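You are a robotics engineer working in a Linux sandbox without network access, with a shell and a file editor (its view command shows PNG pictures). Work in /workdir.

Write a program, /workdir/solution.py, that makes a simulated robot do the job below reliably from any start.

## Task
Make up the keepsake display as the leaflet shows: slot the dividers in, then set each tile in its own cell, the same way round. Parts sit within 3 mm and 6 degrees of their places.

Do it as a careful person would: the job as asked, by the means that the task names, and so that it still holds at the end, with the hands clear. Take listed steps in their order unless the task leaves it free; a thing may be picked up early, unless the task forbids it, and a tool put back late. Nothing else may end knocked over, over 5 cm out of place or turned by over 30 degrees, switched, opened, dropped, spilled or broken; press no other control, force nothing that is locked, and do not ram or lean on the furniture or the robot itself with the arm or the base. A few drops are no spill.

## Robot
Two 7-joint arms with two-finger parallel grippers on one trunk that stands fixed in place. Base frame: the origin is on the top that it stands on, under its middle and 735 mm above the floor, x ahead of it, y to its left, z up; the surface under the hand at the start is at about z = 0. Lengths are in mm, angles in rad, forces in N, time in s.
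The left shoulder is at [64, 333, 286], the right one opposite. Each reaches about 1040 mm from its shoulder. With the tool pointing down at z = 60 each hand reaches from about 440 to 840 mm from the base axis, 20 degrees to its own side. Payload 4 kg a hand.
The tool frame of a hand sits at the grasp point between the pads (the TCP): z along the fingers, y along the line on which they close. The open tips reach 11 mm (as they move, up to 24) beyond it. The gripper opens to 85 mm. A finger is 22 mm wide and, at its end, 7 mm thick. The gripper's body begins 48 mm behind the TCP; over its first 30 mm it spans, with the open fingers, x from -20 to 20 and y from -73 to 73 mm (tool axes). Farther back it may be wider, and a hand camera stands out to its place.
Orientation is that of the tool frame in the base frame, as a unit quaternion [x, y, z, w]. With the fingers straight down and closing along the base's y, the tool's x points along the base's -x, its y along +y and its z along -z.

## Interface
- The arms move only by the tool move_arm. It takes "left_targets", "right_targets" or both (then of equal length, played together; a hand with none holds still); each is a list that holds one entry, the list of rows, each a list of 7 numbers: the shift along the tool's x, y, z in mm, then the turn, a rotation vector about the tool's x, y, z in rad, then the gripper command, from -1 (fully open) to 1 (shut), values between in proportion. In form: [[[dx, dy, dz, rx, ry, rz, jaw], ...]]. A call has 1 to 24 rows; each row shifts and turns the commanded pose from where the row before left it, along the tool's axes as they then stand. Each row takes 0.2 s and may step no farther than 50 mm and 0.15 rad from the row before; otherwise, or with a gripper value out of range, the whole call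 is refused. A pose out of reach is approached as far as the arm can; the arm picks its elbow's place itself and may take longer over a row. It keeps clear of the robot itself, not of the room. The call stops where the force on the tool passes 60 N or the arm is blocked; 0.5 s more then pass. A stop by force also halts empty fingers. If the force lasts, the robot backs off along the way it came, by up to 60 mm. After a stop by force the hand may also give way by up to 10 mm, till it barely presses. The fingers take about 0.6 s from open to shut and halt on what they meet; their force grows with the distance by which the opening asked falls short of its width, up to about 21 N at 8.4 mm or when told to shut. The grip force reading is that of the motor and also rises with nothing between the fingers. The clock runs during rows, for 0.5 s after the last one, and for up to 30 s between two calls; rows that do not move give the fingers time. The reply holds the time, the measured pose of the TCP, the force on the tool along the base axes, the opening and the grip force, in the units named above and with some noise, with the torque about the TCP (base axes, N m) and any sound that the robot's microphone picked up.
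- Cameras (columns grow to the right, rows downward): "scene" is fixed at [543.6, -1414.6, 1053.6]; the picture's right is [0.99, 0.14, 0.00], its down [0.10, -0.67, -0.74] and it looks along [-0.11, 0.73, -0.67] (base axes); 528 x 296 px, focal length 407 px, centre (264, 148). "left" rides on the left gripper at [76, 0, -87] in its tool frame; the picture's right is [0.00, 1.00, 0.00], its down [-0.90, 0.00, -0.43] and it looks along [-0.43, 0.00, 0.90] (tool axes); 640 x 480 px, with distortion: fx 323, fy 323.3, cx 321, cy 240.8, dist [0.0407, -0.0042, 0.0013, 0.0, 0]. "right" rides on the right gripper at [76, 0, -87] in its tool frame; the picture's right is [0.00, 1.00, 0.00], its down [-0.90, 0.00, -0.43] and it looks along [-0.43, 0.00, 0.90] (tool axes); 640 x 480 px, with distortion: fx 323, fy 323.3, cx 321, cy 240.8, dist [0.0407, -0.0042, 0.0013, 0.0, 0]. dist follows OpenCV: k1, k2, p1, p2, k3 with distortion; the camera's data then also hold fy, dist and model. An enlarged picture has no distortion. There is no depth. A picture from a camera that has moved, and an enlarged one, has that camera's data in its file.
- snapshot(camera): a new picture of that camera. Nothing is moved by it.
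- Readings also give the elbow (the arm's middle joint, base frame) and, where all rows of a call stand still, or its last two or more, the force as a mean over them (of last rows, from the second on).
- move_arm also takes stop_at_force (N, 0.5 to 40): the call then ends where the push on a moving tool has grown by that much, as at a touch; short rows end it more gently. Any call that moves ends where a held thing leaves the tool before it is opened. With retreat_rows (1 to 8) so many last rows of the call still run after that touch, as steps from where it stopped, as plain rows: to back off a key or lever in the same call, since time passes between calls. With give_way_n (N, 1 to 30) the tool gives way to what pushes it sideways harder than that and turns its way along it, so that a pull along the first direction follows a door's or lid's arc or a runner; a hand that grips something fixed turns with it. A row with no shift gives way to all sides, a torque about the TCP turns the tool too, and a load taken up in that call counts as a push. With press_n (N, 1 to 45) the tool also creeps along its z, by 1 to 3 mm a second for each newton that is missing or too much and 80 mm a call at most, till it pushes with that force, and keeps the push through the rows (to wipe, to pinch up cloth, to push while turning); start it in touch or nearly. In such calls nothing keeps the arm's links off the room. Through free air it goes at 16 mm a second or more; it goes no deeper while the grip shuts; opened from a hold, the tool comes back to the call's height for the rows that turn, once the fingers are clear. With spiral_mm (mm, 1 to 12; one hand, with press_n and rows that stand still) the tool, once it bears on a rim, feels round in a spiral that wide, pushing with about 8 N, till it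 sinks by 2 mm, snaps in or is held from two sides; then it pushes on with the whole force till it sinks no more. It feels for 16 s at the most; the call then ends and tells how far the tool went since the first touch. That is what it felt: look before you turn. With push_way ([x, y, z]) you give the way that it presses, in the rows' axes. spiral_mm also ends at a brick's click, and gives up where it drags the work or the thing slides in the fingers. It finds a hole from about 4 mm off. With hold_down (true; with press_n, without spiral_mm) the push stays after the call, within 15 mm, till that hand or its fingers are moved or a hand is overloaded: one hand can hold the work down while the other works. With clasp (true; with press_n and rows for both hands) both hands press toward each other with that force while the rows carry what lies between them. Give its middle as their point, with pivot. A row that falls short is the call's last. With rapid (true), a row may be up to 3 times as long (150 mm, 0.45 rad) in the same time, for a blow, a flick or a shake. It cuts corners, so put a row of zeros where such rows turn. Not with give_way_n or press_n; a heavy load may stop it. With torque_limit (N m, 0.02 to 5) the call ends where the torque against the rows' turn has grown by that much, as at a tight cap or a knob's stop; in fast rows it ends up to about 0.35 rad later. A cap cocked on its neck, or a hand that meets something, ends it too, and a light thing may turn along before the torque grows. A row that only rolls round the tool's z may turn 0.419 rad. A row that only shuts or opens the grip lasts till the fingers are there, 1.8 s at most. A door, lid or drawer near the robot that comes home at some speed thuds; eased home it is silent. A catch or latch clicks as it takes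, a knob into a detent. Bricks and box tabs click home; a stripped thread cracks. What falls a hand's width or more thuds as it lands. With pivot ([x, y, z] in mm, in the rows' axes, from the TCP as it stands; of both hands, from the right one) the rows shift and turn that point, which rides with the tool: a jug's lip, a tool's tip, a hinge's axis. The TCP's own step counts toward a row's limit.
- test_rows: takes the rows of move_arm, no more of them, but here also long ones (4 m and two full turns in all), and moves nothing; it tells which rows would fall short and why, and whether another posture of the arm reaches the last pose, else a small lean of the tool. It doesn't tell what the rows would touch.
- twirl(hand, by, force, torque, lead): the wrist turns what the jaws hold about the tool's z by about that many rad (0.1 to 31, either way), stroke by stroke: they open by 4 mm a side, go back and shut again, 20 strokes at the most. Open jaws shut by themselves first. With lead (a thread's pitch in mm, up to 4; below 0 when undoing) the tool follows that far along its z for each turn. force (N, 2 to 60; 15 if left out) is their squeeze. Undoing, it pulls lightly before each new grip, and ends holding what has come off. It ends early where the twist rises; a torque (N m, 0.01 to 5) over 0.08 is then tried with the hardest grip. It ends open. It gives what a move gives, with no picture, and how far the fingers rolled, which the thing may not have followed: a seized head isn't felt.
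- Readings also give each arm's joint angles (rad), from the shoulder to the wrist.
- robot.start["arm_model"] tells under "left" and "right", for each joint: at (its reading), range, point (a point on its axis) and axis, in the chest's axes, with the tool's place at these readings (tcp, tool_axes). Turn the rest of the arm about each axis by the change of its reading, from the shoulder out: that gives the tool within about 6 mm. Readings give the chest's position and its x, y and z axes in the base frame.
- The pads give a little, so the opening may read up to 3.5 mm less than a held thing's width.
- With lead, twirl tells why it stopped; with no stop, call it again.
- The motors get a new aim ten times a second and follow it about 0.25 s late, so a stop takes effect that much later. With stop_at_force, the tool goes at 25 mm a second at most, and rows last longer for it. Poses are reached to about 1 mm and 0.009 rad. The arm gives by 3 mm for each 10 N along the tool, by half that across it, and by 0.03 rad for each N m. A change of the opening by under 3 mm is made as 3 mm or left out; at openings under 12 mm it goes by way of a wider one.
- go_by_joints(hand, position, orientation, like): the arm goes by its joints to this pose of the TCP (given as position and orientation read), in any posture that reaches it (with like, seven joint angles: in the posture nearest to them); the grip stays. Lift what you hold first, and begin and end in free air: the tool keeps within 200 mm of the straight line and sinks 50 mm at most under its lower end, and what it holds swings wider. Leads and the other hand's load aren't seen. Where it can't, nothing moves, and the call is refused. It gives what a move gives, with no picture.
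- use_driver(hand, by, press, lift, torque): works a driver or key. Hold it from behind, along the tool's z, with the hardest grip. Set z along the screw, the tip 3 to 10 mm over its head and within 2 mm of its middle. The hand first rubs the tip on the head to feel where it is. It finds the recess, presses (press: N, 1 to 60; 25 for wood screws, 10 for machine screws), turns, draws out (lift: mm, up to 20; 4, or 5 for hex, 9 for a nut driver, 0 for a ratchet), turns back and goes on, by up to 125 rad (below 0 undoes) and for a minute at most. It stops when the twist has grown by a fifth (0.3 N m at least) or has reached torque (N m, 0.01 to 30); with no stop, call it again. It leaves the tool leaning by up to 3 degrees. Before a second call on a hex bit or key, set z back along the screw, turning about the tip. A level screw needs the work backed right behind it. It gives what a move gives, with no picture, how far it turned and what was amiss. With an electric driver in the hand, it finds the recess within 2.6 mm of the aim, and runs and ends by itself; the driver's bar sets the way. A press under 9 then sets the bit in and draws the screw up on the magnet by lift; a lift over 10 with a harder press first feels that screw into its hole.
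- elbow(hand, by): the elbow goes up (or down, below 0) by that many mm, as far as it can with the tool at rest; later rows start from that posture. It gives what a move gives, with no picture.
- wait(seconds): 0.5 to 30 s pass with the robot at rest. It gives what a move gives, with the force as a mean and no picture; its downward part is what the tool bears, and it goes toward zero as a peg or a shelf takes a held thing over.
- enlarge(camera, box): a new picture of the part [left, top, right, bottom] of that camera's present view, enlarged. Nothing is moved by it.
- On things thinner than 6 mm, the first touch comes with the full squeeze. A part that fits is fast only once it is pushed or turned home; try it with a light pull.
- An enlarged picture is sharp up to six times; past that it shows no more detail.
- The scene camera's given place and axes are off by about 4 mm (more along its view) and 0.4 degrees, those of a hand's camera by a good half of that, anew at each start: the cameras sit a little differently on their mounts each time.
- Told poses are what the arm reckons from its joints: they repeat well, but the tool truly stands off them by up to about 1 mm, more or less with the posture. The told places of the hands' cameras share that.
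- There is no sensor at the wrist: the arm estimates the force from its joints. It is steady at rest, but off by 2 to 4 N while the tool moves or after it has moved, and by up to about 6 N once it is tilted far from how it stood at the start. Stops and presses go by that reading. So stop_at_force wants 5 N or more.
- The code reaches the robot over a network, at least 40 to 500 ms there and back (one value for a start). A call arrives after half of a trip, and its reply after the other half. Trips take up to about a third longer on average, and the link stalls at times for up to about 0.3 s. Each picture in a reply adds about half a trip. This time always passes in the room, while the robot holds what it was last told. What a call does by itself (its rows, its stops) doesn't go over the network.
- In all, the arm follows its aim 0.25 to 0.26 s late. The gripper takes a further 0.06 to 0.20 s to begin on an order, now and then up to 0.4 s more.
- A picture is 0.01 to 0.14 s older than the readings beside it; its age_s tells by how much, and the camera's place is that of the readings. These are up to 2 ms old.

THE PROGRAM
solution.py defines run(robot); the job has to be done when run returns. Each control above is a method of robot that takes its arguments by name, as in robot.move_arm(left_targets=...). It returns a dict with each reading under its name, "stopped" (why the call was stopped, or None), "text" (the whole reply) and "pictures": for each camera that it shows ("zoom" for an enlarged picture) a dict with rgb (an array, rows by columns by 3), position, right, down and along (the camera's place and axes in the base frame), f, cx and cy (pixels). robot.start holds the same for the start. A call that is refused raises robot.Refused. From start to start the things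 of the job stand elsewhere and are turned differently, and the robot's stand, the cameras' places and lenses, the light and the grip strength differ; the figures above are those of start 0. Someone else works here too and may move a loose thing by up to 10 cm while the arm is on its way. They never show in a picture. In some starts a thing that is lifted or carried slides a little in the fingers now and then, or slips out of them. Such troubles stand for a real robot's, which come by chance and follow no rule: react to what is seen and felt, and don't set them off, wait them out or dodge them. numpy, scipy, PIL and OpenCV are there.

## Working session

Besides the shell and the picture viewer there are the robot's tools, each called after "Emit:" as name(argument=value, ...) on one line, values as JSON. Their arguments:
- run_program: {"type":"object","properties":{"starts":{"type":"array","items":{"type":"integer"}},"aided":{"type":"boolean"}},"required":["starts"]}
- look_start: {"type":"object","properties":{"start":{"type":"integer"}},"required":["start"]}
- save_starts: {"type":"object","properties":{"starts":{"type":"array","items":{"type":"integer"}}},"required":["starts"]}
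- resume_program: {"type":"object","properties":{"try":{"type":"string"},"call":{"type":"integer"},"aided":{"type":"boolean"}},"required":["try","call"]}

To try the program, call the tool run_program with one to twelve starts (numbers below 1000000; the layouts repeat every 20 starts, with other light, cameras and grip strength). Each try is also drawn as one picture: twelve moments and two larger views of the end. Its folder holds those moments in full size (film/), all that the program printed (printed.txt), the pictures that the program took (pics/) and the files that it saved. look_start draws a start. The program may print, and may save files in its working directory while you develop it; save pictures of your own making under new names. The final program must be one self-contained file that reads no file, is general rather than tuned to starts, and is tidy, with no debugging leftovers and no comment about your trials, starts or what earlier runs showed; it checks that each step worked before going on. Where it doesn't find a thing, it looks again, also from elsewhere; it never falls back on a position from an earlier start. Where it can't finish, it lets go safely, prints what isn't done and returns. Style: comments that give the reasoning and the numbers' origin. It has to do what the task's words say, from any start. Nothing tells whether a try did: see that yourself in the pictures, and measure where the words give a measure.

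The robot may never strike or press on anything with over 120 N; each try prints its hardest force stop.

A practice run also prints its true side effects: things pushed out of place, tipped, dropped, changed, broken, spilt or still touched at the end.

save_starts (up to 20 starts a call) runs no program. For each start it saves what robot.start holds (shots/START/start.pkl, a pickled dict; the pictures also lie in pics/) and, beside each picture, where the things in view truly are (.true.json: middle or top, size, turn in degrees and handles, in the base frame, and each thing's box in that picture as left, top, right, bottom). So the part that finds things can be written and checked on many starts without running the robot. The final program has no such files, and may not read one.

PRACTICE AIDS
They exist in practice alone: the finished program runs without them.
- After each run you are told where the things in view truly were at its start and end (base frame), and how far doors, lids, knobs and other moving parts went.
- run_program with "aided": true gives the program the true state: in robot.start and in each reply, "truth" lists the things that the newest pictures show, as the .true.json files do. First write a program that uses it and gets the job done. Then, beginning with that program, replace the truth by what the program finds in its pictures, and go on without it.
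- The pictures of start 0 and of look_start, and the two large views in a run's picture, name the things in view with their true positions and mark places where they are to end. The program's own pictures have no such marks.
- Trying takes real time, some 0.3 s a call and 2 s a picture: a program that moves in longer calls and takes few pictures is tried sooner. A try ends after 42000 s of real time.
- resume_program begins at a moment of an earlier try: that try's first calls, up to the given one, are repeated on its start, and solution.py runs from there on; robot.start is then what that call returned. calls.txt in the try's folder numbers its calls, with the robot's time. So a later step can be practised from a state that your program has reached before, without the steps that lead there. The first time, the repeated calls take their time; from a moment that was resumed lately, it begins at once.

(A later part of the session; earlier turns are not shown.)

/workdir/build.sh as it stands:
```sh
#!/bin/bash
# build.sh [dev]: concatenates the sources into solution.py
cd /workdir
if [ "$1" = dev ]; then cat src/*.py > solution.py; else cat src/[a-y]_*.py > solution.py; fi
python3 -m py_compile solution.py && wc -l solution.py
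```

```bash
cd /workdir && sed -n 1,330p src/h_job.py
```

```text
# ---------------------------------------------------------------- the job

HIGH = 360.0        # from here the fingers clear the leaflet
# Where a hand waits, near its own shoulder and out of the other's way: radius, bearing, height.
PARKED = {'left': (280, np.radians(-40), 340), 'right': (400, np.radians(-50), 320)}
# Places to look down on, along and across the board. The first four show all of it and the table round it.
LOOKOUTS = ((0, 0), (-270, 0), (310, 0), (150, -150), (200, 90), (-150, -150), (420, -130), (0, -220), (-60, 90))
CLEAR_SIGHT = unit((0, -0.15, 1))       # in a hand camera's axes: the part of its picture that the fingers leave free


def aimed(hand, eye, point, heading):
    """The tool pose that has its camera at `eye` and the point in the clear upper part of its picture."""
    T = downward(0, 0, 0, heading)
    sight = (T @ hand.camera)[:3, :3] @ CLEAR_SIGHT
    T = pose(turn=turn_between(sight, unit(point - eye))) @ T
    return shifted(T, eye - apply(T, hand.camera[:3, 3]))


def apart(A, B):
    return np.linalg.norm((A - B)[:2, 3])


class Job:
    def __init__(self, robot):
        self.robot = robot
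        self.left, self.right = self.hands = Hand(robot, 'left'), Hand(robot, 'right')
        self.dividers, self.tiles = make_kit()
        self.parts = self.dividers + self.tiles
        self.frame, self.frame_shape, self.leaflet = None, frame_shape(), None
        self.scenery = []       # the leaflet, the wall and the mast
        self.holders = []       # the blocks that the dividers came in

    def other(self, hand):
        return self.left if hand is self.right else self.right

    def nearer(self, point):
        return min(self.hands, key=lambda hand: np.linalg.norm(point - hand.chain.shoulder))

    def solids(self, but=None):
        """Everything known that stands on the table."""
        found = [*self.scenery, *self.holders]
        if self.frame is not None:
            found += [solid.placed(self.frame) for solid in frame_walls() + frame_brackets()]
        for part in self.parts:
            if part is not but and part.pose is not None:
                found += [solid.placed(part.pose) for solid in part.solids]
        return found

    # ------------------------------------------------------------ getting about

    def travel(self, hand, goal, load=None, opening=None):
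        """Up, across and down to the goal, low but over everything. `load`: a held thing's corners, tool frame."""
        balls = hand_balls(np.eye(4), hand.opening)
        lowest = balls[:, :3] if load is None else np.vstack([balls[:, :3], load])
        way = hand.path([at_height(goal, hand.aim[2, 3])], 45.0)
        tops = [apply(part.pose, part.corners)[:, 2].max() for part in self.parts if part.pose is not None]
        needed = max([TALLEST, *tops]) + 14 + max(T[2, 3] - apply(T, lowest)[:, 2].min() for T in [hand.aim, *way])
        while self.scenery and needed < HIGH - 30 and min(
                clearance(at_height(T, needed), OPEN, self.scenery[:1]) for T in way[:-1] or way) < 5:
            needed += 30
        goals = [at_height(hand.aim, needed)] if hand.aim[2, 3] < needed - 1 else []
        goals += [at_height(goal, needed)] if goal[2, 3] < needed - 1 else []
        other = self.other(hand).body()
        postures = [hand.chain.solve(T) for T in hand.path([*goals, goal], 45.0)[::-3]]
        if any(joints is not None and room_between(hand.body(joints), other) < 30 for joints in postures):
            self.park(self.other(hand))
        if not hand.move(*goals, goal, opening=opening):
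            raise Trouble(f'the {hand.side} hand did not arrive ({hand.stopped})')

    def park(self, hand):
        radius, bearing, z = PARKED[hand.side]
        x, y = hand.chain.shoulder[:2] + radius * np.array([np.cos(bearing), np.sin(bearing)])
        goal = downward(x, y, z, bearing + np.pi)
        if gap(goal, hand.now)[0] > 10:
            hand.move(at_height(hand.aim, max(hand.aim[2, 3], 200)), opening=OPEN)
            if self.room_to_swing(hand, goal) < 10 or not hand.swing(goal):
                hand.move(at_height(hand.aim, z), goal)

    def room_to_swing(self, hand, goal, other_joints=None):
        """The least room that the arm has while its joints turn evenly to the goal."""
        joints = hand.chain.solve(goal)
        if joints is None:
            return -np.inf
        solids, other = [Solid([UP], [TALLEST]), *self.scenery], self.other(hand).body(other_joints)
        bodies = [hand.body(between) for between in np.linspace(hand.joints, joints, 7)[1:]]
        return min(min(room_to(balls, solids), room_between(balls, other)) for balls in bodies)

    def straighten(self, hand):
        """In straight moves the elbow drifts aside; the plans are made for an elbow that is up."""
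        if abs(hand.joints[2]) > 0.35:
            hand.move(at_height(hand.aim, max(hand.aim[2, 3], 160)))
            hand.swing(hand.aim)

    def viewpoint(self, hand, point, height=175.0, avoid_yaws=()):
        """A tool pose from which the hand's camera sees this point from above, clear of the fingers."""
        best, solids = (np.inf, None), self.solids()
        options = [(abs(lean) * 2 + (off - 55) / 150 + 3 * sum(abs(wrap(yaw - y)) < 1.0 for y in avoid_yaws),
                    yaw, off, lean) for yaw in np.arange(12) * np.pi / 6 for off in (55, 100, 145)
                   for lean in (0, -0.25, 0.25) if abs(np.arctan2(off, height) + lean - 0.35) < 0.42]
        for cost, yaw, off, lean in sorted(options):
            if cost >= best[0]:
                break
            T = downward(0, 0, 0, yaw, lean)
            eye = point + (-off * np.cos(yaw), -off * np.sin(yaw), height)
            T = shifted(T, eye - apply(T, hand.camera[:3, 3]))
            cost += hand.chain.strain(T) + 0.1 * abs(wrap(yaw_of(T @ inv(hand.aim))))
            if cost < best[0]:
                cost += crowding(clearance(T, OPEN, solids), 25.0)
            if cost < best[0]:
                best = (cost, T)
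        if best[1] is None:
            raise Trouble(f'the {hand.side} hand cannot look at {np.round(point)}')
        return best[1]

    def overlook(self, point, height=430.0):
        """A wide view of this point of the table from high above it, by the nearer hand."""
        hand = self.nearer(point)
        point, best = np.array([*point[:2], 0.0]), (np.inf, None)
        out = point[:2] - hand.chain.shoulder[:2]
        for reach in np.clip(np.linalg.norm(out), 330, 560) - np.array([0, 60, 120]):
            eye = np.array([*hand.chain.shoulder[:2] + reach * unit(out), height])
            for heading in np.arange(12) * np.pi / 6:
                T = aimed(hand, eye, point, heading)
                cost = (hand.chain.strain(T) + 0.1 * abs(wrap(yaw_of(T @ inv(hand.aim))))
                        + np.linalg.norm(eye[:2] - point[:2]) / 200 + crowding(clearance(T, OPEN, self.solids()), 30))
                best = min(best, (cost, T), key=first_item)
        if best[1] is not None:
            self.straighten(hand)
            self.travel(hand, best[1], opening=OPEN)
        return hand.picture()

    # ------------------------------------------------------------ finding things

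    def find_frame(self):
        """Find the board from afar, then the frame and the leaflet from above it."""
        views = [View(self.robot.snapshot(camera='scene')['pictures']['scene'])]
        reach = Chart(views + [hand.picture() for hand in self.hands], pose((400, 0, 0)), (900, 1100), 12)
        _, board = reach.find(BOARD_CUES, MAT_HEIGHT, turns(6))[0]
        for count, place in enumerate(LOOKOUTS):
            views.append(self.overlook(apply(board, (*place, 0))))
            score, frame = Chart(views[1:], board, (400, 300), 4).find(
                FRAME_CUES, MAT_HEIGHT + FRAME_HEIGHT, turns(3, 360))[0]
            if score > 0.55:
                # The leaflet faces the frame from behind it. It scores 0.7 if both ends of its foot show, else 0.5.
                behind = Chart(views[1:], frame @ pose((0, 220, 0)), (450, 260), 4)
                score, leaflet = behind.find(LEAFLET_CUES, 0, turns(2, 60) - np.pi / 6)[0]
                if score > (0.6 if count < 4 else 0.4):
                    self.frame, self.leaflet = frame, leaflet
                    self.scenery = [*[solid.placed(leaflet) for solid in leaflet_solids()], MAST]
                    return
        raise Trouble('the frame and the leaflet were not found')

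    def calibrate(self, hand):
        """Look at the frame from three sides: that gives both its pose and the camera's true seat."""
        yaws = []
        for height in (200.0, 230.0, 185.0):
            views = []
            for _ in range(3):
                T = self.viewpoint(hand, self.frame[:3, 3], height, yaws[-2:])
                yaws.append(hand.polar(T)[3])
                self.travel(hand, T)
                views.append(hand.picture(apply(self.frame, RIM_CORNERS), 12))
            frame, mount, support = fit_with_mount(self.frame_shape, self.frame, views)
            if support > 0.7:
                self.frame, hand.frame, hand.mount = frame, frame, mount
                return
        raise Trouble('the frame could not be measured')

    def survey(self, wanted, near=None):
        """Look over the table, first round the point `near`, till the wanted parts are found."""
        places = [apply(self.frame, (*place, 0)) for place in LOOKOUTS]
        if near is not None:
            places = [near, *sorted(places, key=lambda place: np.linalg.norm(place - near))]
        views = []
        for place in places:
            views.append(self.overlook(place))
            views[-1].blockers += [self.scenery[0], *[wall.placed(self.frame, 2) for wall in frame_walls()]]
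            # A fair likeness counts only once so much has been seen that no better one is to be expected.
            if near is not None or len(views) >= 4:
                self.spot_parts(views, 0.35 if len(views) >= 4 else 0.55)
                if all(part.pose is not None for part in wanted):
                    return

    def spot_parts(self, views, least):
        """Note where the loose parts show. The best likenesses come first, and no two parts share a place."""
        chart, found = Chart(views, self.frame, BOARD_HALF + (200, 240), 3), []
        for part in self.parts:
            if not part.seated:
                is_tile = isinstance(part, Tile)
                # A tile's plate has its top 10 mm over the table or 19 mm, on the mat.
                z, step, floor = (16, 10, least) if is_tile else (MAT_HEIGHT + part.depth, 2, 0.55)
                found += [(score, part, T) for score, T in chart.find(part.cues, z, turns(step))
                          if score > (floor if part.pose is None else 0.55)]
        noted = []
        for _, part, T in sorted(found, key=lambda option: -option[0]):
            taken = [other.pose for other in self.parts if other is not part and other.pose is not None]
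            refuted = sum(apart(T, place) < 20 for place in part.missed) > 2
            if part not in noted and not refuted and all(apart(T, place) > 25 for place in taken):
                part.pose = T
                noted.append(part)

    def see_frame(self, view, frame, hiding, doubt):
        """The frame's pose in this one view, from a guess that is good to `doubt` mm unless it has been nudged."""
        kept = view.blockers
        view.blockers = kept + hiding
        found, support = polish(self.frame_shape, frame, [view], freedom(doubt, doubt / 2, 0.001, doubt / 200))
        moved, better = fit(self.frame_shape, frame, [view], freedom(2.5, doubt / 2, 0.001, 0.01), 6)
        view.blockers = kept
        return moved if better > support + 0.1 else found

    def look_at(self, hand, part, points, margin):
        """A view of the points that knows which other things stand in the way of the part."""
        view = hand.picture(points, margin)
        for other in self.tiles:
            if other is not part and other.pose is not None:
                view.blockers.append(other.solids[1].placed(other.pose, 0.7))
        return view

    def walls(self, frame, but=None):
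        """The frame's walls and the dividers that are in."""
        return ([wall.placed(frame, -0.3) for wall in frame_walls()]
                + [d.solids[0].placed(frame @ d.seat) for d in self.dividers if d.seated and d is not but])

    def look_closely(self, hand, part, T, height, margin):
        """A view of the part at T from another side than the last two."""
        self.straighten(hand)
        corners = apply(T, part.corners)
        tool = self.viewpoint(hand, np.array([*corners.mean(0)[:2], T[2, 3]]), height, part.looked_from[-2:])
        part.looked_from.append(hand.polar(tool)[3])
        self.travel(hand, tool, opening=OPEN)
        view = self.look_at(hand, part, corners, margin)
        view.blockers += self.walls(hand.frame, part)
        return view

    def measure(self, hand, part):
        """Look at an upright part from close by and note its pose. Returns the view."""
        view = self.look_closely(hand, part, part.pose, 175.0, 28)
        if isinstance(part, Tile):
            seen, support = measure_tile(part, view)
        else:
            seen, support = fit(part.shape, part.pose, [view], freedom(4, 0.5, 0.002, 0.03), 9)
        if support < 0.55:
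            part.missed.append(part.pose)
            raise Lost(f'the {part.name} is not where it was seen')
        part.pose = seen if part.head is None or way_round(part.head, seen, [view]) > 0 else seen @ HALF_TURN
        return view

    def hunt(self, part, near):
        """Look from several sides for a part that lies any way up round this point. Returns the close views."""
        others = [apply(other.pose, other.corners) for other in self.parts if other.pose is not None]
        others.append(apply(self.leaflet, LEAFLET_CORNERS))
        hand, near = self.nearer(near), near * (1, 1, 0)
        views = [self.overlook(near + side * 70 * self.frame[:3, 0]) for side in (-1, 1)]
        guess = Cover(part, views, near, self.frame, others).best(near, 170)
        for _ in range(3):
            middle = apply(guess, part.corners).mean(0)
            views.append(self.look_closely(hand, part, guess, 210.0, 40))
            cover = Cover(part, views, middle, self.frame, others)
            guess = cover.best(middle, 70)
        close = views[2:]
        seen, support = measure_fallen(part, close, cover, guess)
        if support < 0.5:
            raise Lost(f'the {part.name} does not show round there')
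        if isinstance(part, Divider) and way_up(part, seen, close) < -10:
            seen = seen @ part.lookalikes[1]
        part.pose = seen if part.head is None or way_round(part.head, seen, close) >= 0 else seen @ HALF_TURN
        return close

    # ------------------------------------------------------------ taking a part

    def seats(self, frame, part):
        return [frame @ part.seat @ flat(0, 0, 0, turn) for turn in part.turns]

    def sits(self, frame, part):
        """Whether a part is in its place, by a closer measure than the 3 mm and 6 degrees that are asked."""
        for seat in self.seats(frame, part):
            off = inv(seat) @ part.pose
            off[2, 3] = max(off[2, 3], 0.0)     # it can't be lower than the floor, whatever a picture says
            turned = np.linalg.norm(rotvec(off))
            if np.linalg.norm(off[:3, 3]) < 2.7 and turned < min(0.085, 2.7 / np.abs(part.corners).max()):
                return True
        return False

    def in_the_way(self, part):
        """What the fingers must keep off as they take this part or set it down, the table and the mat included."""
        mat = Solid.box((*-BOARD_HALF, -FRAME_HEIGHT - MAT_HEIGHT), (*BOARD_HALF, -FRAME_HEIGHT - 1))
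        return [Solid([UP], [0.0]), mat.placed(self.frame), *self.solids(part)]

    def plan(self, part, preferred=None):
        """The hand and the grip with which to take a part. Without a grip, it is the nearer hand."""
        solids = self.in_the_way(part) + [part.solids[0].placed(part.pose)] * isinstance(part, Tile)

        def ways():
            yield grips_of(part), lambda hand: self.seats(hand.frame, part), 8.0
            # If no one grip does for both ends of the way, the part will be set down and taken anew.
            places = self.free_places(part)[:40]
            yield grips_of(part), lambda hand: places, 12.0
            if part.pose[2, 2] < np.cos(0.3):
                yield edge_grips_of(part), lambda hand: [part.pose], 16.0

        for grips, targets, limit in ways():
            options = []
            for hand in self.hands:
                cost, grip = best_grip(hand, part, grips, targets(hand), solids, limit)
                options += [(cost - 2 * (hand is preferred), hand, grip)] * (grip is not None)
            if options:
                return min(options, key=first_item)[1:]
        return self.nearer(part.pose[:3, 3]), None

    def free_places(self, part):
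        """Poses in which the part could stand on the bare mat, those nearest to the frame first."""
        solids, places = self.solids(part), []
        underside = part.corners[part.corners[:, 2] == -part.depth]
        points = np.vstack([np.linspace(a, b, 7) for a in underside for b in underside])
        for u, v, turn in itertools.product(range(-360, 361, 40), range(-120, 121, 40), range(0, 360, 45)):
            T = flat(u, v, part.depth - FRAME_HEIGHT, np.radians(turn))
            spread = np.abs(apply(T, points)[:, :2])
            if (spread < BOARD_HALF - 8).all() and (spread > FRAME_HALF + 30).any(1).all():
                if room_to(np.c_[apply(self.frame @ T, points), [0] * len(points)], solids) > 15:
                    places.append((np.hypot(u, v) + 40 * abs(wrap(np.radians(turn))), self.frame @ T))
        return [T for _, T in sorted(places, key=lambda place: place[0])]

    def take(self, hand, part, grip, views):
        """Take the part that these views have shown, and lift it off."""
        self.straighten(hand)
        self.travel(hand, backed(part.pose @ grip.askew, STAND_OFF), opening=OPEN)
        last = self.look_at(hand, part, apply(part.pose, part.corners), 20)
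        last.blockers += self.walls(hand.frame, part)
```

```bash
cd /workdir && sed -n 330,650p src/h_job.py; cat src/z_debug.py; cat exp/slip.py; cat lg.sh
```

```text
        last.blockers += self.walls(hand.frame, part)
        spread = freedom(3, 2, 0.08, 0.05) if isinstance(part, Tile) else freedom(3, 0.5, 0.002, 0.03)
        seen, support = fit(part.shape, part.pose, [last], spread / 2, 4)
        if support < 0.45 or gap(seen, part.pose)[0] > 3.5:
            raise Lost(f'the {part.name} has moved')
        part.pose, _ = polish(part.shape, seen, [*views, last], spread)
        if part.head and not grip.by_edges and way_round(part.head, part.pose, [*views, last]) < 0:
            raise Trouble(f'it is not clear which way round the {part.name} lies')
        pick = part.pose @ grip.askew
        part.failed.append(pick)        # till it is up
        hand.set_jaws(grip.opening)
        if hand.line_up(backed(pick, 22), [(0, 0, 0)]):
            hand.move(pick, step=3.0, stop_at_force=8)
        if gap(hand.now, pick)[0] > 3:
            raise Lost(f'the fingers met something on the way to the {part.name}')
        if not hand.grasp(grip.width):
            hand.set_jaws(grip.opening)
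            raise Lost(f'the {part.name} is not between the fingers')
        # The pads centre the part between them and set it square to them.
        found, expected = inv(hand.now) @ part.pose, inv(grip.tool)
        hand.held, part.pose = pose((found[0, 3], expected[1, 3], found[2, 3]), expected[:3, :3]), None
        hand.move(shifted(hand.aim, (0, 0, 16)), step=6.0)
        if not hand.holding():
            raise Lost(f'the {part.name} has slipped out')
        part.failed.clear()

    def let_go(self, hand, part):
        """Open the jaws a little, draw them off the part, and open them fully above it."""
        part.pose, hand.held = hand.now @ hand.held, None
        hand.set_jaws(hand.opening + RELEASE)
        hand.move(backed(hand.aim, 20), step=8.0)
        hand.move(shifted(hand.aim, (0, 0, 35)), opening=OPEN)

    def put_down(self, hand, part):
        """Set the held part on a free place of the mat, as upright as the arm can hold it.

        A tile is so flat that it comes to stand from a lean of up to 50 degrees.
        """
        solids, places, best = self.in_the_way(part), self.free_places(part), (np.inf, None)
        for share in np.linspace(0, 1, 11):
            lean = tipped(hand.held, share)
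            lean = at_height(lean, -part.depth - apply(lean, part.corners)[:, 2].min())
            for rank, T in enumerate(places):
                tool = T @ lean @ inv(hand.held)
                cost = rank / 40 + 8 * np.linalg.norm(rotvec(lean)) + 10 * tilt_of(tool) ** 4
                if cost < best[0]:
                    cost += crowding(clearance(tool, hand.opening + RELEASE, solids), 3.0)
                if cost < best[0]:
                    best = min(best, (cost + hand.chain.strain(tool), tool), key=first_item)
        if best[1] is not None:
            self.travel(hand, shifted(best[1], (0, 0, 25)), apply(hand.held, part.corners))
        hand.move(shifted(hand.aim, (0, 0, -2 - apply(hand.now @ hand.held, part.corners)[:, 2].min())),
                  step=2.5, stop_at_force=6)
        self.let_go(hand, part)
        if part.pose[2, 2] < np.cos(0.1):
            part.fallen = True

    def hand_over(self, giver, part):
        """Pass a divider that is held by its edges to the other hand, which takes it by its faces. Returns that hand.

        They meet high over the free end of the mat, each leaning by 45 degrees.
        """
        taker, best = self.other(giver), (np.inf, None)
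        self.park(taker)
        giving = hand_balls(inv(giver.held), giver.opening)
        grips = [(grip.cost + min(5, *[taker.chain.strain(seat @ grip.tool) for seat in self.seats(self.frame, part)]), grip)
                 for grip in grips_of(part) if grip.cost < 0.3 and room_between(hand_balls(grip.tool, 30), giving) > 6]
        for (cost, grip), *place, yaw in itertools.product(grips, (-260, -180), (50, 130), (130, 210), turns(15, 360)):
            T = self.frame @ flat(*place, yaw) @ tipped(giver.held, 0.5)
            offer, wait = T @ inv(giver.held), backed(T @ grip.tool, 110)
            if cost < best[0]:
                cost += giver.chain.strain(offer)
            if cost < best[0]:
                cost += taker.chain.strain(wait) + taker.chain.strain(T @ grip.tool)
            if cost < best[0]:
                joints = giver.chain.solve(offer)
                room = min(room_to(giver.body(joints), self.scenery), self.room_to_swing(taker, wait, joints))
                best = min(best, (cost + crowding(room - 20, 60), (grip, offer, wait)), key=first_item)
        if best[1] is None:
            raise Trouble(f'there is no place to hand the {part.name} over')
        grip, offer, wait = best[1]
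        self.travel(giver, offer, apply(giver.held, part.corners))
        self.straighten(giver)
        if not taker.swing(wait):
            raise Trouble(f'the {taker.side} hand cannot come to the {part.name}')
        T = giver.now @ giver.held
        took = (taker.move(backed(T @ grip.tool, 25), opening=30.0)
                and taker.move(T @ grip.tool, step=3.0, stop_at_force=8) and taker.grasp(grip.width))
        keeper, leaver = (taker, giver) if took else (giver, taker)
        keeper.held, leaver.held = inv(keeper.now) @ T, None
        leaver.set_jaws(leaver.opening + 2 * RELEASE)
        leaver.move(backed(leaver.aim, 80), step=15.0)
        self.park(leaver)
        if not took:
            raise Trouble(f'the {taker.side} hand did not get the {part.name}')
        return taker

    # ------------------------------------------------------------ putting it in

    def watch(self, hand, part):
        """Bring the idle hand's camera to where it sees the held part from another side.

        The holding hand's own camera tells little of how deep the part hangs or how it tilts.
        """
        helper, T = self.other(hand), hand.now @ hand.held
        middle, points = T[:3, 3], apply(T, part.shape.points)
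        fingers = [*hand.solids(), CAMERA_BODY.placed(hand.now @ hand.camera)]
        own_sight = unit(apply(hand.now, hand.camera[:3, 3]) - middle)

        def poor_view(eye):
            seen = part.shape.facing(T, eye) & ~np.any([s.hides(points, eye) for s in fingers], 0)
            return 4 * (1 - seen.mean()) + 3 * max(0.0, own_sight @ unit(eye - middle) - 0.6)

        def awkward(tool):
            return helper.chain.strain(tool) + tilt_of(tool) ** 2 + crowding(self.room_to_swing(helper, tool) - 20, 40)

        best = (np.inf, None)
        camera = helper.now @ helper.camera
        if unit(apply(inv(camera), middle)) @ CLEAR_SIGHT > 0.95:
            best = (poor_view(camera[:3, 3]) + awkward(helper.aim) - 0.6, helper.aim)
        eyes = [middle + (far * np.cos(bearing), far * np.sin(bearing), 250)
                for bearing in np.arange(18) * np.pi / 9 for far in (250, 330)]
        for cost, i in sorted((poor_view(eye), i) for i, eye in enumerate(eyes)):
            for heading in np.arange(8) * np.pi / 4:
                tool = aimed(helper, eyes[i], middle, heading)
                if cost + tilt_of(tool) ** 2 < best[0] and helper.chain.strain(tool) < best[0] - cost:
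                    best = min(best, (cost + awkward(tool), tool), key=first_item)
        if best[1] is None or best[1] is not helper.aim and not helper.swing(best[1]):
            raise Trouble(f'there is no place to watch the {part.name} from')

    def both_views(self, hand, part, T, doubt):
        """Pictures of the part at T from both hands, and the frame as the first of them shows it."""
        helper = self.other(hand)
        corners = apply(T, part.corners)
        body = [s.placed(T, doubt) for s in part.solids]
        own = self.look_at(hand, part, corners, 28 if isinstance(part, Tile) else 12)
        frame = self.see_frame(own, hand.frame, body, 0.4)
        side = self.look_at(helper, part, np.vstack([corners, apply(frame, RIM_CORNERS)]), 5)
        side.blockers += [*hand.solids(), CAMERA_BODY.placed(hand.now @ hand.camera)]
        # The two arms' errors differ; the frame, which both see, ties the side view to this hand.
        side.pose = frame @ inv(self.see_frame(side, helper.frame, body, 1.5)) @ side.pose
        for view in (own, side):
            view.blockers += self.walls(frame, part)
        return [own, side], frame

    def sight(self, hand, part, doubt):
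        """Measure the held part, which may have slid, and the frame in the same pictures. Returns the frame."""
        if not hand.holding():
            raise Lost(f'the {part.name} has slipped out')
        T, best = hand.now @ hand.held, (None, 0.0)
        views, frame = self.both_views(hand, part, T, doubt)
        size = np.abs(part.corners).max()
        for slid in (doubt, 3.5, 6.0):
            if best[1] < 0.55:
                seen = fit(part.shape, T, views, freedom(slid, slid, slid / size, slid / size), 3 * slid)
                best = max(best, seen, key=lambda option: option[1])
        if best[1] < 0.35:
            raise Trouble(f'the {part.name} cannot be seen in the fingers')
        hand.held = inv(hand.now) @ best[0]
        return frame

    def insert(self, hand, part):
        """Carry the held part to its place, ease it in, let go and look whether it sits."""
        is_tile = isinstance(part, Tile)
        strain, seat = min(((hand.chain.strain(hand.frame @ seat @ inv(hand.held)), seat)
                            for seat in self.seats(np.eye(4), part)), key=first_item)
        if strain == np.inf:
            raise Trouble(f'the {part.name} has to be taken another way')
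        rim = part.depth - seat[2, 3]       # how high over its seat the part is when its underside meets the rim
        underside = part.corners[part.corners[:, 2] == -part.depth]
        frame = hand.frame

        def over(height):
            return shifted(frame @ seat, (0, 0, height)) @ inv(hand.held)

        self.travel(hand, over(rim + 16), apply(hand.held, part.corners))
        self.watch(hand, part)
        for _ in range(5):
            frame = self.sight(hand, part, 3.0)
            hand.move(over(rim + 4), step=6.0, stop_at_force=8)
            frame = self.sight(hand, part, 1.0)
            hand.line_up(over(rim + 2), apply(hand.held, underside))
            went = hand.move(over(rim - 7), step=1.4, stop_at_force=6)
            self.sight(hand, part, 2.0)
            if went and apply(inv(frame) @ hand.now @ hand.held, underside)[:, 2].max() < -2.5:
                break
            hand.move(shifted(hand.aim, (0, 0, 18)), step=5.0)
        else:
            raise Trouble(f'the {part.name} does not go in')
        # A divider is pressed home; a tile is let go just over the floor, or as low as the fingers have room.
        stop = 0.5 if is_tile else -1.0
        while is_tile and stop < rim - 6 and clearance(over(stop), hand.opening + RELEASE, self.walls(frame)) < 1.8:
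            stop += 1
        hand.move(shifted(hand.aim, (0, 0, over(stop)[2, 3] - hand.now[2, 3])), step=2.0,
                  stop_at_force=7 if is_tile else 20)
        self.let_go(hand, part)
        views, frame = self.both_views(hand, part, frame @ seat, 1.0)
        part.pose, support = fit(part.shape, frame @ seat, views, freedom(1, 2, 0.03, 0.02), 4)
        if support < 0.45 or not self.sits(frame, part):
            raise Trouble(f'the {part.name} does not seem to sit right')
        # The board is light and may have been nudged; both hands follow it.
        drift = 0.5 * (frame - hand.frame)[:3, 3] * (1, 1, 0)
        for each in self.hands:
            each.frame = shifted(each.frame, drift)

    def locate(self, part, near):
        """Find a part round this point or anywhere else, and measure it. Returns the hand that looked and its views."""
        if part.fallen:
            part.pose, part.fallen = None, False
            return self.nearer(near), self.hunt(part, near)
        if part.pose is None:
            self.survey([part], near)
        if part.pose is None:
            raise Lost(f'the {part.name} was not found')
        hand, _ = self.plan(part)
        return hand, [self.measure(hand, part)]

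    def place(self, part):
        """Get one part into its seat, mending what goes wrong on the way."""
        near, misses = (self.frame if part.pose is None else part.pose)[:3, 3], 0
        for _ in range(12):
            try:
                hand, views = self.locate(part, near)
                near = part.pose[:3, 3]
                if not self.sits(hand.frame, part):
                    hand, grip = self.plan(part, hand)
                    if grip is None:
                        raise Lost(f'the {part.name} is out of reach')
                    self.take(hand, part, grip, views)
                    if grip.by_edges and isinstance(part, Tile):
                        raise Trouble(f'the {part.name} has to be stood up first')
                    self.insert(self.hand_over(hand, part) if grip.by_edges else hand, part)
                part.pose, part.seated = self.frame @ part.seat, True
                self.frame_shape = frame_shape([divider for divider in self.dividers if divider.seated])
                return
            except Trouble as trouble:
                print(f'Trying again: {trouble}.')
                if isinstance(trouble, Lost):
                    # Every other time, it is looked for as if it had fallen over.
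                    misses += 1
                    part.pose, part.fallen = None, misses % 2 == 0
                near = self.recover(part, near)

    def recover(self, part, near):
        """Free the hands and lift them clear. Returns the point round which the part is to be looked for."""
        for hand in self.hands:
            if hand.held is not None and hand.holding():
                with contextlib.suppress(Trouble):
                    self.put_down(hand, part)
                    near = part.pose[:3, 3]
            if hand.held is not None and not hand.holding():
                near, hand.held, part.fallen = apply(hand.now, hand.held[:3, 3]), None, True
            if hand.held is not None:
                raise Trouble(f'the {part.name} cannot be set down')
            if hand.now[2, 3] < 110:
                hand.move(shifted(hand.aim, (0, 0, 50)))
            hand.set_jaws(OPEN)
        return near

    def inspect(self):
        """Look at the finished display from above; a part that doesn't show in its seat counts as not in."""
        hand = self.nearer(self.frame[:3, 3])
        self.travel(hand, self.viewpoint(hand, self.frame[:3, 3], 230.0), opening=OPEN)
        view = hand.picture(apply(self.frame, RIM_CORNERS), 10)
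        tiles = [tile for tile in self.tiles if tile.seated]
        keepsakes = [tile.solids[1].placed(tile.pose, 1.0) for tile in tiles]
        frame, fingers = self.see_frame(view, hand.frame, keepsakes, 1.0), view.blockers
        for i, tile in enumerate(tiles):
            view.blockers = fingers + self.walls(frame) + keepsakes[:i] + keepsakes[i + 1:]
            tile.pose, support = fit(tile.shape, frame @ tile.seat, [view], freedom(1, 0.1, 0.002, 0.02), 4)
            upright = tile.head is None or way_round(tile.head, tile.pose, [view]) > 0
            tile.seated = support > 0.4 and upright and self.sits(frame, tile)

    def work(self):
        for hand in self.hands:
            hand.move(at_height(hand.aim, HIGH))
        for hand in self.hands:
            self.park(hand)
        self.find_frame()
        for hand in self.hands:
            self.calibrate(hand)
            self.park(hand)
        self.survey(self.parts)
        self.holders = [block.placed(d.pose, 1.0) for d in self.dividers if d.pose is not None for block in d.holders]
        for divider in self.dividers:
            self.place(divider)
            if not divider.seated:
                raise Trouble('without all dividers the tiles have no cells')
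        for _ in range(2):
            for tile in self.tiles:
                if not tile.seated:
                    self.place(tile)
            self.inspect()
            if all(tile.seated for tile in self.tiles):
                return

    def finish(self):
        """Let go of whatever is still held, as low as it will go, and take the hands away."""
        for hand in self.hands:
            if hand.holding():
                hand.move(at_height(hand.aim, 25), step=3.0, stop_at_force=6)
                hand.set_jaws(hand.opening + RELEASE)
                hand.move(shifted(hand.aim, (0, 0, 50)), step=10.0)
        for hand in sorted(self.hands, key=lambda h: -h.now[2, 3]):
            self.park(hand)
        left_over = [part.name for part in self.parts if not part.seated]
        print(f"Not done: {', '.join(left_over)}." if left_over else 'The display is made up.')


def run(robot):
    job = Job(robot)
    try:
        job.work()
    except (Trouble, robot.Refused) as trouble:
        print(f'Giving up: {trouble}.')
    job.finish()


# ======== DEV HOOKS
import pickle as _pk, time as _time, sys as _sys
np.set_printoptions(precision=2, suppress=True, linewidth=200)
_LOG = []
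import builtins as _bi, traceback as _tb
_OUT = open('log.txt', 'w')
def _log(*a, **k): _bi.print(*a, file=_OUT, flush=True)
def print(*a): _log('PRINT', *a); _bi.print(*[str(x)[:120] for x in a])
def _p(T): return '%s %s' % (T[:3, 3], np.degrees(rotvec(T)))
_fit0 = fit
def fit(shape, T, views, spread, reach):
    S, s = _fit0(shape, T, views, spread, reach)
    who = _sys._getframe(1).f_code.co_name
    if who not in ('measure_tile', 'see_frame', 'fit_from_afar', 'measure_fallen'): _keep(who, T, S, s, views)
    return S, s
def _keep(who, T, S, s, views):
    _log('   fit', who, [getattr(v, 'n', 0) for v in views], _p(inv(T) @ S), '%.2f' % s)
    _LOG.append(dict(who=who, n=[getattr(v, 'n', 0) for v in views], T0=T, T=S, s=s, poses=[v.pose for v in views], part=_PART[0], bl=[[(b.normals, b.offsets) for b in v.blockers] for v in views]))
_mt0 = measure_tile
def measure_tile(tile, view):
    S, s = _mt0(tile, view); _keep('measure_tile', tile.pose, S, s, [view]); _log('    at', _p(S)); return S, s
_mf0 = measure_fallen
def measure_fallen(part, views, cover, guesses):
    S, s = _mf0(part, views, cover, guesses); _keep('measure_fallen', guesses, S, s, views); _log('    at', _p(S), 'tilt %.0f' % np.degrees(np.arccos(S[2, 2])), 'cover', way_up(part, S, views) if isinstance(part, Divider) else ''); return S, s
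_hunt0 = Job.hunt
def _hunt(self, part, near):
    _LOG.append(dict(hunt=part.name, near=near, first=_N[0] + 1, others=[apply(o.pose, o.corners) for o in self.parts if o.pose is not None]))
    return _hunt0(self, part, near)
Job.hunt = _hunt
_wr0 = way_round
def way_round(*a):
    w = _wr0(*a); _log('    way %s %.3f' % (a[0][0], w)); return w
_fm0 = fit_with_mount
def fit_with_mount(*a):
    r = _fm0(*a); _log('  calib', _p(r[0]), _p(r[1]), '%.2f' % r[2]); return r
_find0 = Chart.find
def _find(self, cues, *a, **k):
    r = _find0(self, cues, *a, **k)
    if _sys._getframe(1).f_code.co_name != 'measure_tile': _log('    find', cues[0].colours, *['%.2f %s %.0f |' % (s, T[:2, 3].round(), np.degrees(yaw_of(T))) for s, T in r])
    return r
Chart.find = _find
_sf0 = Job.see_frame
def _sf(self, view, frame, *a):
    r = _sf0(self, view, frame, *a); _log('      frame', view.n, _p(inv(frame) @ r)); return r
Job.see_frame = _sf
_N = [0]; _PART = ['frame']
_pic0 = Hand.picture
def _picture(self, *a, **k):
    v = _pic0(self, *a, **k); _N[0] += 1; v.n = _N[0]
    _LOG.append(dict(pic=v.n, rgb=cv2.imencode('.jpg', v.image.astype(np.uint8), [1, 97, cv2.IMWRITE_JPEG_SAMPLING_FACTOR, cv2.IMWRITE_JPEG_SAMPLING_FACTOR_444])[1], told=v.told, focal=v.focal, centre=v.centre, lens=v.lens, pose=v.pose, tool=self.now, opening=self.opening, balance=v.balance))
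    return v
Hand.picture = _picture
_send0 = Hand.send
def _send(self, rows, **o):
    _send0(self, rows, **o)
    extra = [l for l in self.text.split('\n') if not l.startswith(('left', 'right', 'chest', 'clock'))]
    _log('    mv', self.side[0], len(rows), self.now[:3, 3], 'e', self.now[:3, 3] - self.aim[:3, 3], '%.1f' % (1000 * gap(self.now, self.aim)[1]), 'F', self.force, 'op', self.opening, self.grip_force, o or '', self.stopped or '', extra or '')
Hand.send = _send
_plan0 = Job.plan
def _plan(self, part, preferred=None):
    h, g = _plan0(self, part, preferred)
    if preferred: _log('  plan', h.side, g and (g.by_edges, round(float(g.width), 1), round(float(g.cost), 2), 'tool tilt %.0f' % np.degrees(tilt_of(part.pose @ g.askew))))
    return h, g
Job.plan = _plan
_lg0 = Job.let_go
def _lg(self, hand, part):
    _lg0(self, hand, part); _log('  let go', _p(part.pose), 'tilt %.0f' % np.degrees(np.arccos(part.pose[2, 2])))
Job.let_go = _lg
_place0 = Job.place
def _place(self, part):
    _PART[0] = part.name; _log('==', part.name, 'real %.0f' % (_time.time() - _T0))
    return _place0(self, part)
Job.place = _place
_swing0 = Hand.swing
def _swing(self, T):
    ok = _swing0(self, T); _log('    swing', self.side[0], ok, T[:3, 3], self.now[:3, 3] - T[:3, 3], 'tilt %.0f' % np.degrees(tilt_of(T)), self.stopped or '')
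    return ok
Hand.swing = _swing
_T0 = _time.time()
_run0 = run
def run(robot):
    try: _run0(robot)
    except Exception as e: _bi.print('EXC', repr(e)[:100]); _log(_tb.format_exc())
    finally: _pk.dump(_LOG, open('log.pkl', 'wb')); _log('real %.0f' % (_time.time() - _T0))


# ======== EXPERIMENT: let go of parts once during the carry; the normal flow recovers
_rng = np.random.default_rng(int(_time.time() * 1000) % 2 ** 31)
_DROP = [None]; _DONE = set(); _CHANCE = {Divider: 1.0, Tile: 1.0}
_send1 = Hand.send
def _send2(self, rows, **o):
    if _DROP[0] is not None and self.held is not None:
        k = min(_DROP[0], len(rows) - 1); _DROP[0] = None
        rows = [list(r) for r in rows[:k + 3]]
        for r in rows[k:]: r[6] = max(-1, 1 - (self.opening + 14) / 42.5)
        _send1(self, rows, **o); _send1(self, [[0, 0, 0, 0, 0, 0, self.jaw]] * 4)
        self.stopped = 'test drop: commanded pose is now the measured'
        self.robot.move_arm(**{self.side + '_targets': [[[0, 0, 0, 0, 0, 0, self.jaw]]]})
        return
    _send1(self, rows, **o)
Hand.send = _send2
_insert0 = Job.insert
def _insert(self, hand, part):
    if id(part) not in _DONE and _rng.random() < _CHANCE[type(part)]:
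        seat = min(self.seats(hand.frame, part), key=lambda s: hand.chain.strain(s @ inv(hand.held)))
        way = hand.path([shifted(seat, (0, 0, 40)) @ inv(hand.held)], 45.)
        _DROP[0] = int(_rng.integers(1, max(2, len(way) + 2))); _log('DROP', part.name, _DROP[0], len(way))
    _DONE.add(id(part))
    return _insert0(self, hand, part)
Job.insert = _insert
_mf1 = Job.hunt
def _hunt2(self, part, near):
    try: return _mf1(self, part, near)
    finally:
        tr = self.robot.snapshot(camera=self.nearer(near).side).get('truth', []); _LOG.append(dict(truth=tr, part=part.name))
        key = part.name if isinstance(part, Divider) else part.name.split()[-1]
        for t in tr:
            if key in t['name']: _log('TRUE', t['name'], t['centre'], t['yaw'], t['tilt'])
Job.hunt = _hunt2
def print(*a): _log('PRINT', *a); str(a[0]).startswith('Trying') or _bi.print(*[str(x)[:120] for x in a])
#!/bin/bash
# compact recovery log
grep -E "^(==|DROP|PRINT|TRUE|    at .*cover|  plan|EXC|Trace|   fit measure_fallen)" runs/$1/log.txt | sed -E 's/ +/ /g; s/PRINT Trying again: /! /; s/ fit measure_fallen (\[[0-9]+).* ([0-9.]+)$/ hunt \1] s=\2/; s/ cover.*//; s/^ at (\[[^]]*\]) \[[^]]*\]/ at \1/; s/the (left|right) hand did not arrive \(test drop.*/dropped/' | grep -v "^TRUE.*21.0\] -45.0 0$" | grep -v "^TRUE.*divider.*26.0\] .* 0$" | grep -v '^DROP' | awk '/^==/{printf "\n%s", $0; next} {printf " |%s", $0} END{print ""}'
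```

```bash
cd /workdir && cp -r src src_ctx6a && ./build.sh dev
```

```text
1997 solution.py
```

Emit:
run_program(starts=[121,123,129,132,137,138])

```text
start 121: the program ran to its end; ended at 953 s after 499 calls; force stops 0; side effects: none; picture: runs/019_start121/film.png
truly, at the start (base frame, mm): long divider middle [110.0, -187.0, 21.0], turned -45.0 degrees; long divider middle [159.0, -138.0, 21.0], turned -45.0 degrees; short divider middle [209.0, -88.0, 21.0], turned -45.0 degrees; short divider middle [258.0, -39.0, 21.0], turned -45.0 degrees; cotton reel tile middle [373.0, -482.0, 28.0], turned 11.0 degrees; wooden house tile middle [727.0, -400.0, 24.0], turned 66.0 degrees; thimble tile middle [658.0, -593.0, 27.0], turned 64.0 degrees; wooden star tile middle [470.0, -474.0, 26.0], turned -46.0 degrees; holiday photo tile middle [539.0, -691.0, 25.0], turned 150.0 degrees; wooden heart tile middle [442.0, -605.0, 23.0], turned -148.0 degrees; paper rose tile middle [771.0, -516.0, 25.0], turned -9.0 degrees; toy block tile middle [580.0, -495.0, 26.0], turned -45.0 degrees; party cork tile middle [527.0, -420.0, 29.0], turned -25.0 degrees; keepsake display leaflet middle [575.0, -111.0, 133.0], turned -45.0 degrees; keepsake frame middle [385.0, -301.0, 24.0], turned -45.0 degrees; project board middle [385.0, -301.0, 10.0], turned -45.0 degrees
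truly, at the end (base frame, mm): long divider middle [364.0, -322.0, 26.0], turned -45.0 degrees; long divider middle [406.0, -280.0, 26.0], turned -45.0 degrees; short divider middle [413.0, -329.0, 26.0], turned -135.0 degrees; short divider middle [357.0, -273.0, 26.0], turned 45.0 degrees; cotton reel tile middle [376.0, -215.0, 33.0], turned -45.0 degrees; wooden house tile middle [424.0, -262.0, 31.0], turned -45.0 degrees; thimble tile middle [471.0, -309.0, 32.0], turned 136.0 degrees; wooden star tile middle [337.0, -253.0, 31.0], turned -45.0 degrees; holiday photo tile middle [385.0, -301.0, 31.0], turned -45.0 degrees; wooden heart tile middle [432.0, -348.0, 31.0], turned -45.0 degrees; paper rose tile middle [299.0, -291.0, 31.0], turned -45.0 degrees; toy block tile middle [346.0, -340.0, 31.0], turned -45.0 degrees; party cork tile middle [394.0, -387.0, 34.0], turned -45.0 degrees
Trying again: the rose has moved.
Trying again: the cork has moved.
Trying again: the cork was not found.
Trying again: the cork has moved.
The display is made up.

start 123: the program ran to its end; ended at 753 s after 443 calls; force stops 0; side effects: none; picture: runs/019_start123/film.png
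truly, at the start (base frame, mm): long divider middle [110.0, -187.0, 21.0], turned -45.0 degrees; long divider middle [159.0, -138.0, 21.0], turned -45.0 degrees; short divider middle [209.0, -88.0, 21.0], turned -45.0 degrees; short divider middle [258.0, -39.0, 21.0], turned -45.0 degrees; cotton reel tile middle [254.0, -490.0, 19.0], turned 131.0 degrees; wooden house tile middle [643.0, -431.0, 26.0], turned -45.0 degrees; thimble tile middle [677.0, -525.0, 27.0], turned -88.0 degrees; wooden star tile middle [604.0, -356.0, 26.0], turned -140.0 degrees; holiday photo tile middle [478.0, -566.0, 26.0], turned -64.0 degrees; wooden heart tile middle [619.0, -659.0, 26.0], turned 150.0 degrees; paper rose tile middle [763.0, -459.0, 26.0], turned -110.0 degrees; toy block tile middle [556.0, -459.0, 26.0], turned 117.0 degrees; party cork tile middle [487.0, -216.0, 29.0], turned 144.0 degrees; keepsake display leaflet middle [575.0, -111.0, 133.0], turned -45.0 degrees; keepsake frame middle [385.0, -301.0, 24.0], turned -45.0 degrees; project board middle [385.0, -301.0, 10.0], turned -45.0 degrees
truly, at the end (base frame, mm): long divider middle [407.0, -279.0, 26.0], turned -45.0 degrees; long divider middle [364.0, -321.0, 26.0], turned -45.0 degrees; short divider middle [413.0, -327.0, 26.0], turned -135.0 degrees; short divider middle [357.0, -273.0, 26.0], turned 45.0 degrees; cotton reel tile middle [376.0, -214.0, 33.0], turned 135.0 degrees; wooden house tile middle [423.0, -261.0, 31.0], turned -45.0 degrees; thimble tile middle [471.0, -308.0, 32.0], turned -45.0 degrees; wooden star tile middle [338.0, -252.0, 31.0], turned -45.0 degrees; holiday photo tile middle [386.0, -300.0, 31.0], turned -45.0 degrees; wooden heart tile middle [432.0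, -348.0, 31.0], turned -44.0 degrees; paper rose tile middle [298.0, -292.0, 31.0], turned -45.0 degrees; toy block tile middle [346.0, -340.0, 31.0], turned 135.0 degrees; party cork tile middle [395.0, -386.0, 34.0], turned -45.0 degrees
Trying again: the cotton reel has moved.
The display is made up.

start 129: the program ran to its end; ended at 696 s after 415 calls; force stops 0; side effects: none; picture: runs/019_start129/film.png
truly, at the start (base frame, mm): long divider middle [110.0, -187.0, 21.0], turned -45.0 degrees; short divider middle [209.0, -88.0, 21.0], turned -45.0 degrees; short divider middle [258.0, -39.0, 21.0], turned -45.0 degrees; cotton reel tile middle [355.0, -527.0, 24.0], turned 49.0 degrees; wooden house tile middle [643.0, -431.0, 26.0], turned -45.0 degrees; thimble tile middle [665.0, -600.0, 27.0], turned -60.0 degrees; wooden star tile middle [550.0, -341.0, 26.0], turned -55.0 degrees; holiday photo tile middle [593.0, -677.0, 26.0], turned 71.0 degrees; wooden heart tile middle [320.0, -427.0, 26.0], turned 67.0 degrees; paper rose tile middle [762.0, -457.0, 26.0], turned 115.0 degrees; toy block tile middle [580.0, -495.0, 26.0], turned -45.0 degrees; party cork tile middle [511.0, -446.0, 29.0], turned -35.0 degrees; keepsake display leaflet middle [575.0, -111.0, 133.0], turned -45.0 degrees; keepsake frame middle [385.0, -301.0, 24.0], turned -45.0 degrees; project board middle [385.0, -301.0, 10.0], turned -45.0 degrees
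truly, at the end (base frame, mm): long divider middle [364.0, -321.0, 26.0], turned -45.0 degrees; long divider middle [406.0, -279.0, 26.0], turned -45.0 degrees; short divider middle [358.0, -272.0, 26.0], turned 45.0 degrees; short divider middle [413.0, -328.0, 26.0], turned -135.0 degrees; cotton reel tile middle [376.0, -214.0, 33.0], turned 135.0 degrees; wooden house tile middle [425.0, -262.0, 31.0], turned -45.0 degrees; thimble tile middle [471.0, -308.0, 32.0], turned 135.0 degrees; wooden star tile middle [338.0, -253.0, 31.0], turned -45.0 degrees; holiday photo tile middle [386.0, -300.0, 31.0], turned -45.0 degrees; wooden heart tile middle [433.0, -347.0, 31.0], turned -45.0 degrees; paper rose tile middle [299.0, -290.0, 31.0], turned -45.0 degrees; toy block tile middle [347.0, -338.0, 31.0], turned -45.0 degrees; party cork tile middle [394.0, -386.0, 34.0], turned -46.0 degrees
The display is made up.

start 132: the program ran to its end; ended at 589 s after 423 calls; force stops 0; side effects: none; picture: runs/019_start132/film.png
truly, at the start (base frame, mm): long divider middle [110.0, -187.0, 21.0], turned -45.0 degrees; long divider middle [159.0, -138.0, 21.0], turned -45.0 degrees; short divider middle [209.0, -88.0, 21.0], turned -45.0 degrees; short divider middle [258.0, -39.0, 21.0], turned -45.0 degrees; cotton reel tile middle [353.0, -701.0, 19.0], turned -177.0 degrees; wooden house tile middle [746.0, -438.0, 26.0], turned 151.0 degrees; thimble tile middle [666.0, -542.0, 27.0], turned -138.0 degrees; wooden star tile middle [573.0, -361.0, 26.0], turned -45.0 degrees; holiday photo tile middle [316.0, -464.0, 25.0], turned -36.0 degrees; wooden heart tile middle [511.0, -588.0, 26.0], turned -175.0 degrees; paper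 rose tile middle [651.0, -407.0, 26.0], turned 97.0 degrees; toy block tile middle [598.0, -486.0, 26.0], turned 65.0 degrees; party cork tile middle [532.0, -420.0, 29.0], turned -28.0 degrees; keepsake display leaflet middle [575.0, -111.0, 133.0], turned -45.0 degrees; keepsake frame middle [385.0, -301.0, 24.0], turned -45.0 degrees; project board middle [385.0, -301.0, 10.0], turned -45.0 degrees
truly, at the end (base frame, mm): long divider middle [407.0, -279.0, 26.0], turned -45.0 degrees; long divider middle [364.0, -322.0, 26.0], turned -45.0 degrees; short divider middle [413.0, -329.0, 26.0], turned -135.0 degrees; short divider middle [358.0, -273.0, 26.0], turned 45.0 degrees; cotton reel tile middle [377.0, -214.0, 33.0], turned -45.0 degrees; wooden house tile middle [425.0, -262.0, 31.0], turned -45.0 degrees; thimble tile middle [471.0, -309.0, 32.0], turned -45.0 degrees; wooden star tile middle [339.0, -253.0, 31.0], turned -45.0 degrees; holiday photo tile middle [386.0, -301.0, 31.0], turned -45.0 degrees; wooden heart tile middle [433.0, -348.0, 31.0], turned -45.0 degrees; paper rose tile middle [299.0, -292.0, 31.0], turned -45.0 degrees; toy block tile middle [347.0, -340.0, 31.0], turned 135.0 degrees; party cork tile middle [393.0, -387.0, 34.0], turned -45.0 degrees
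The display is made up.

start 137: the program ran to its end; ended at 753 s after 453 calls; force stops 0; side effects: none; picture: runs/019_start137/film.png
truly, at the start (base frame, mm): long divider middle [110.0, -187.0, 21.0], turned -45.0 degrees; long divider middle [159.0, -138.0, 21.0], turned -45.0 degrees; short divider middle [209.0, -88.0, 21.0], turned -45.0 degrees; short divider middle [258.0, -39.0, 21.0], turned -45.0 degrees; cotton reel tile middle [247.0, -471.0, 19.0], turned -27.0 degrees; wooden house tile middle [725.0, -506.0, 26.0], turned -129.0 degrees; thimble tile middle [622.0, -458.0, 27.0], turned 22.0 degrees; wooden star tile middle [605.0, -365.0, 26.0], turned -137.0 degrees; holiday photo tile middle [604.0, -641.0, 26.0], turned 63.0 degrees; wooden heart tile middle [478.0, -655.0, 22.0], turned 32.0 degrees; paper rose tile middle [700.0, -376.0, 23.0], turned 119.0 degrees; toy block tile middle [788.0, -452.0, 22.0], turned -39.0 degrees; party cork tile middle [520.0, -383.0, 29.0], turned 79.0 degrees; keepsake display leaflet middle [575.0, -111.0, 133.0], turned -45.0 degrees; keepsake frame middle [385.0, -301.0, 24.0], turned -45.0 degrees; project board middle [385.0, -301.0, 10.0], turned -45.0 degrees
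truly, at the end (base frame, mm): long divider middle [364.0, -321.0, 26.0], turned -45.0 degrees; long divider middle [407.0, -279.0, 26.0], turned -45.0 degrees; short divider middle [358.0, -272.0, 26.0], turned 45.0 degrees; short divider middle [413.0, -328.0, 26.0], turned -135.0 degrees; cotton reel tile middle [377.0, -214.0, 33.0], turned -45.0 degrees; wooden house tile middle [425.0, -262.0, 31.0], turned -45.0 degrees; thimble tile middle [472.0, -309.0, 32.0], turned 135.0 degrees; wooden star tile middle [338.0, -253.0, 31.0], turned -45.0 degrees; holiday photo tile middle [386.0, -301.0, 31.0], turned -45.0 degrees; wooden heart tile middle [433.0, -349.0, 31.0], turned -45.0 degrees; paper rose tile middle [299.0, -292.0, 31.0], turned -45.0 degrees; toy block tile middle [347.0, -340.0, 31.0], turned 135.0 degrees; party cork tile middle [393.0, -386.0, 34.0], turned 133.0 degrees
Trying again: the right hand did not arrive (stopped in row 3 (right hand): the held thing left the tool; the commanded 
Trying again: the cork is not where it was seen.
The display is made up.

start 138: the program ran to its end; ended at 713 s after 440 calls; force stops 0; side effects: none; picture: runs/019_start138/film.png
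truly, at the start (base frame, mm): long divider middle [110.0, -187.0, 21.0], turned -45.0 degrees; long divider middle [159.0, -138.0, 21.0], turned -45.0 degrees; short divider middle [209.0, -88.0, 21.0], turned -45.0 degrees; short divider middle [258.0, -39.0, 21.0], turned -45.0 degrees; cotton reel tile middle [466.0, -618.0, 27.0], turned -164.0 degrees; wooden house tile middle [610.0, -414.0, 26.0], turned 40.0 degrees; thimble tile middle [666.0, -460.0, 27.0], turned -88.0 degrees; wooden star tile middle [573.0, -361.0, 26.0], turned -45.0 degrees; holiday photo tile middle [315.0, -490.0, 23.0], turned 69.0 degrees; wooden heart tile middle [614.0, -658.0, 26.0], turned -94.0 degrees; paper rose tile middle [792.0, -457.0, 22.0], turned -14.0 degrees; toy block tile middle [538.0, -524.0, 26.0], turned -135.0 degrees; party cork tile middle [474.0, -419.0, 29.0], turned -155.0 degrees; keepsake display leaflet middle [575.0, -111.0, 133.0], turned -45.0 degrees; keepsake frame middle [385.0, -301.0, 24.0], turned -45.0 degrees; project board middle [385.0, -301.0, 10.0], turned -45.0 degrees
truly, at the end (base frame, mm): long divider middle [406.0, -280.0, 26.0], turned -45.0 degrees; long divider middle [364.0, -322.0, 26.0], turned -45.0 degrees; short divider middle [358.0, -274.0, 26.0], turned -135.0 degrees; short divider middle [413.0, -329.0, 26.0], turned 45.0 degrees; cotton reel tile middle [377.0, -214.0, 33.0], turned -45.0 degrees; wooden house tile middle [424.0, -262.0, 31.0], turned -45.0 degrees; thimble tile middle [471.0, -309.0, 32.0], turned -45.0 degrees; wooden star tile middle [338.0, -254.0, 31.0], turned -45.0 degrees; holiday photo tile middle [385.0, -301.0, 31.0], turned -45.0 degrees; wooden heart tile middle [433.0,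 -348.0, 31.0], turned -45.0 degrees; paper rose tile middle [299.0, -293.0, 31.0], turned -45.0 degrees; toy block tile middle [347.0, -340.0, 31.0], turned -45.0 degrees; party cork tile middle [393.0, -387.0, 34.0], turned -45.0 degrees
Trying again: the short divider has slipped out.
The display is made up.
```

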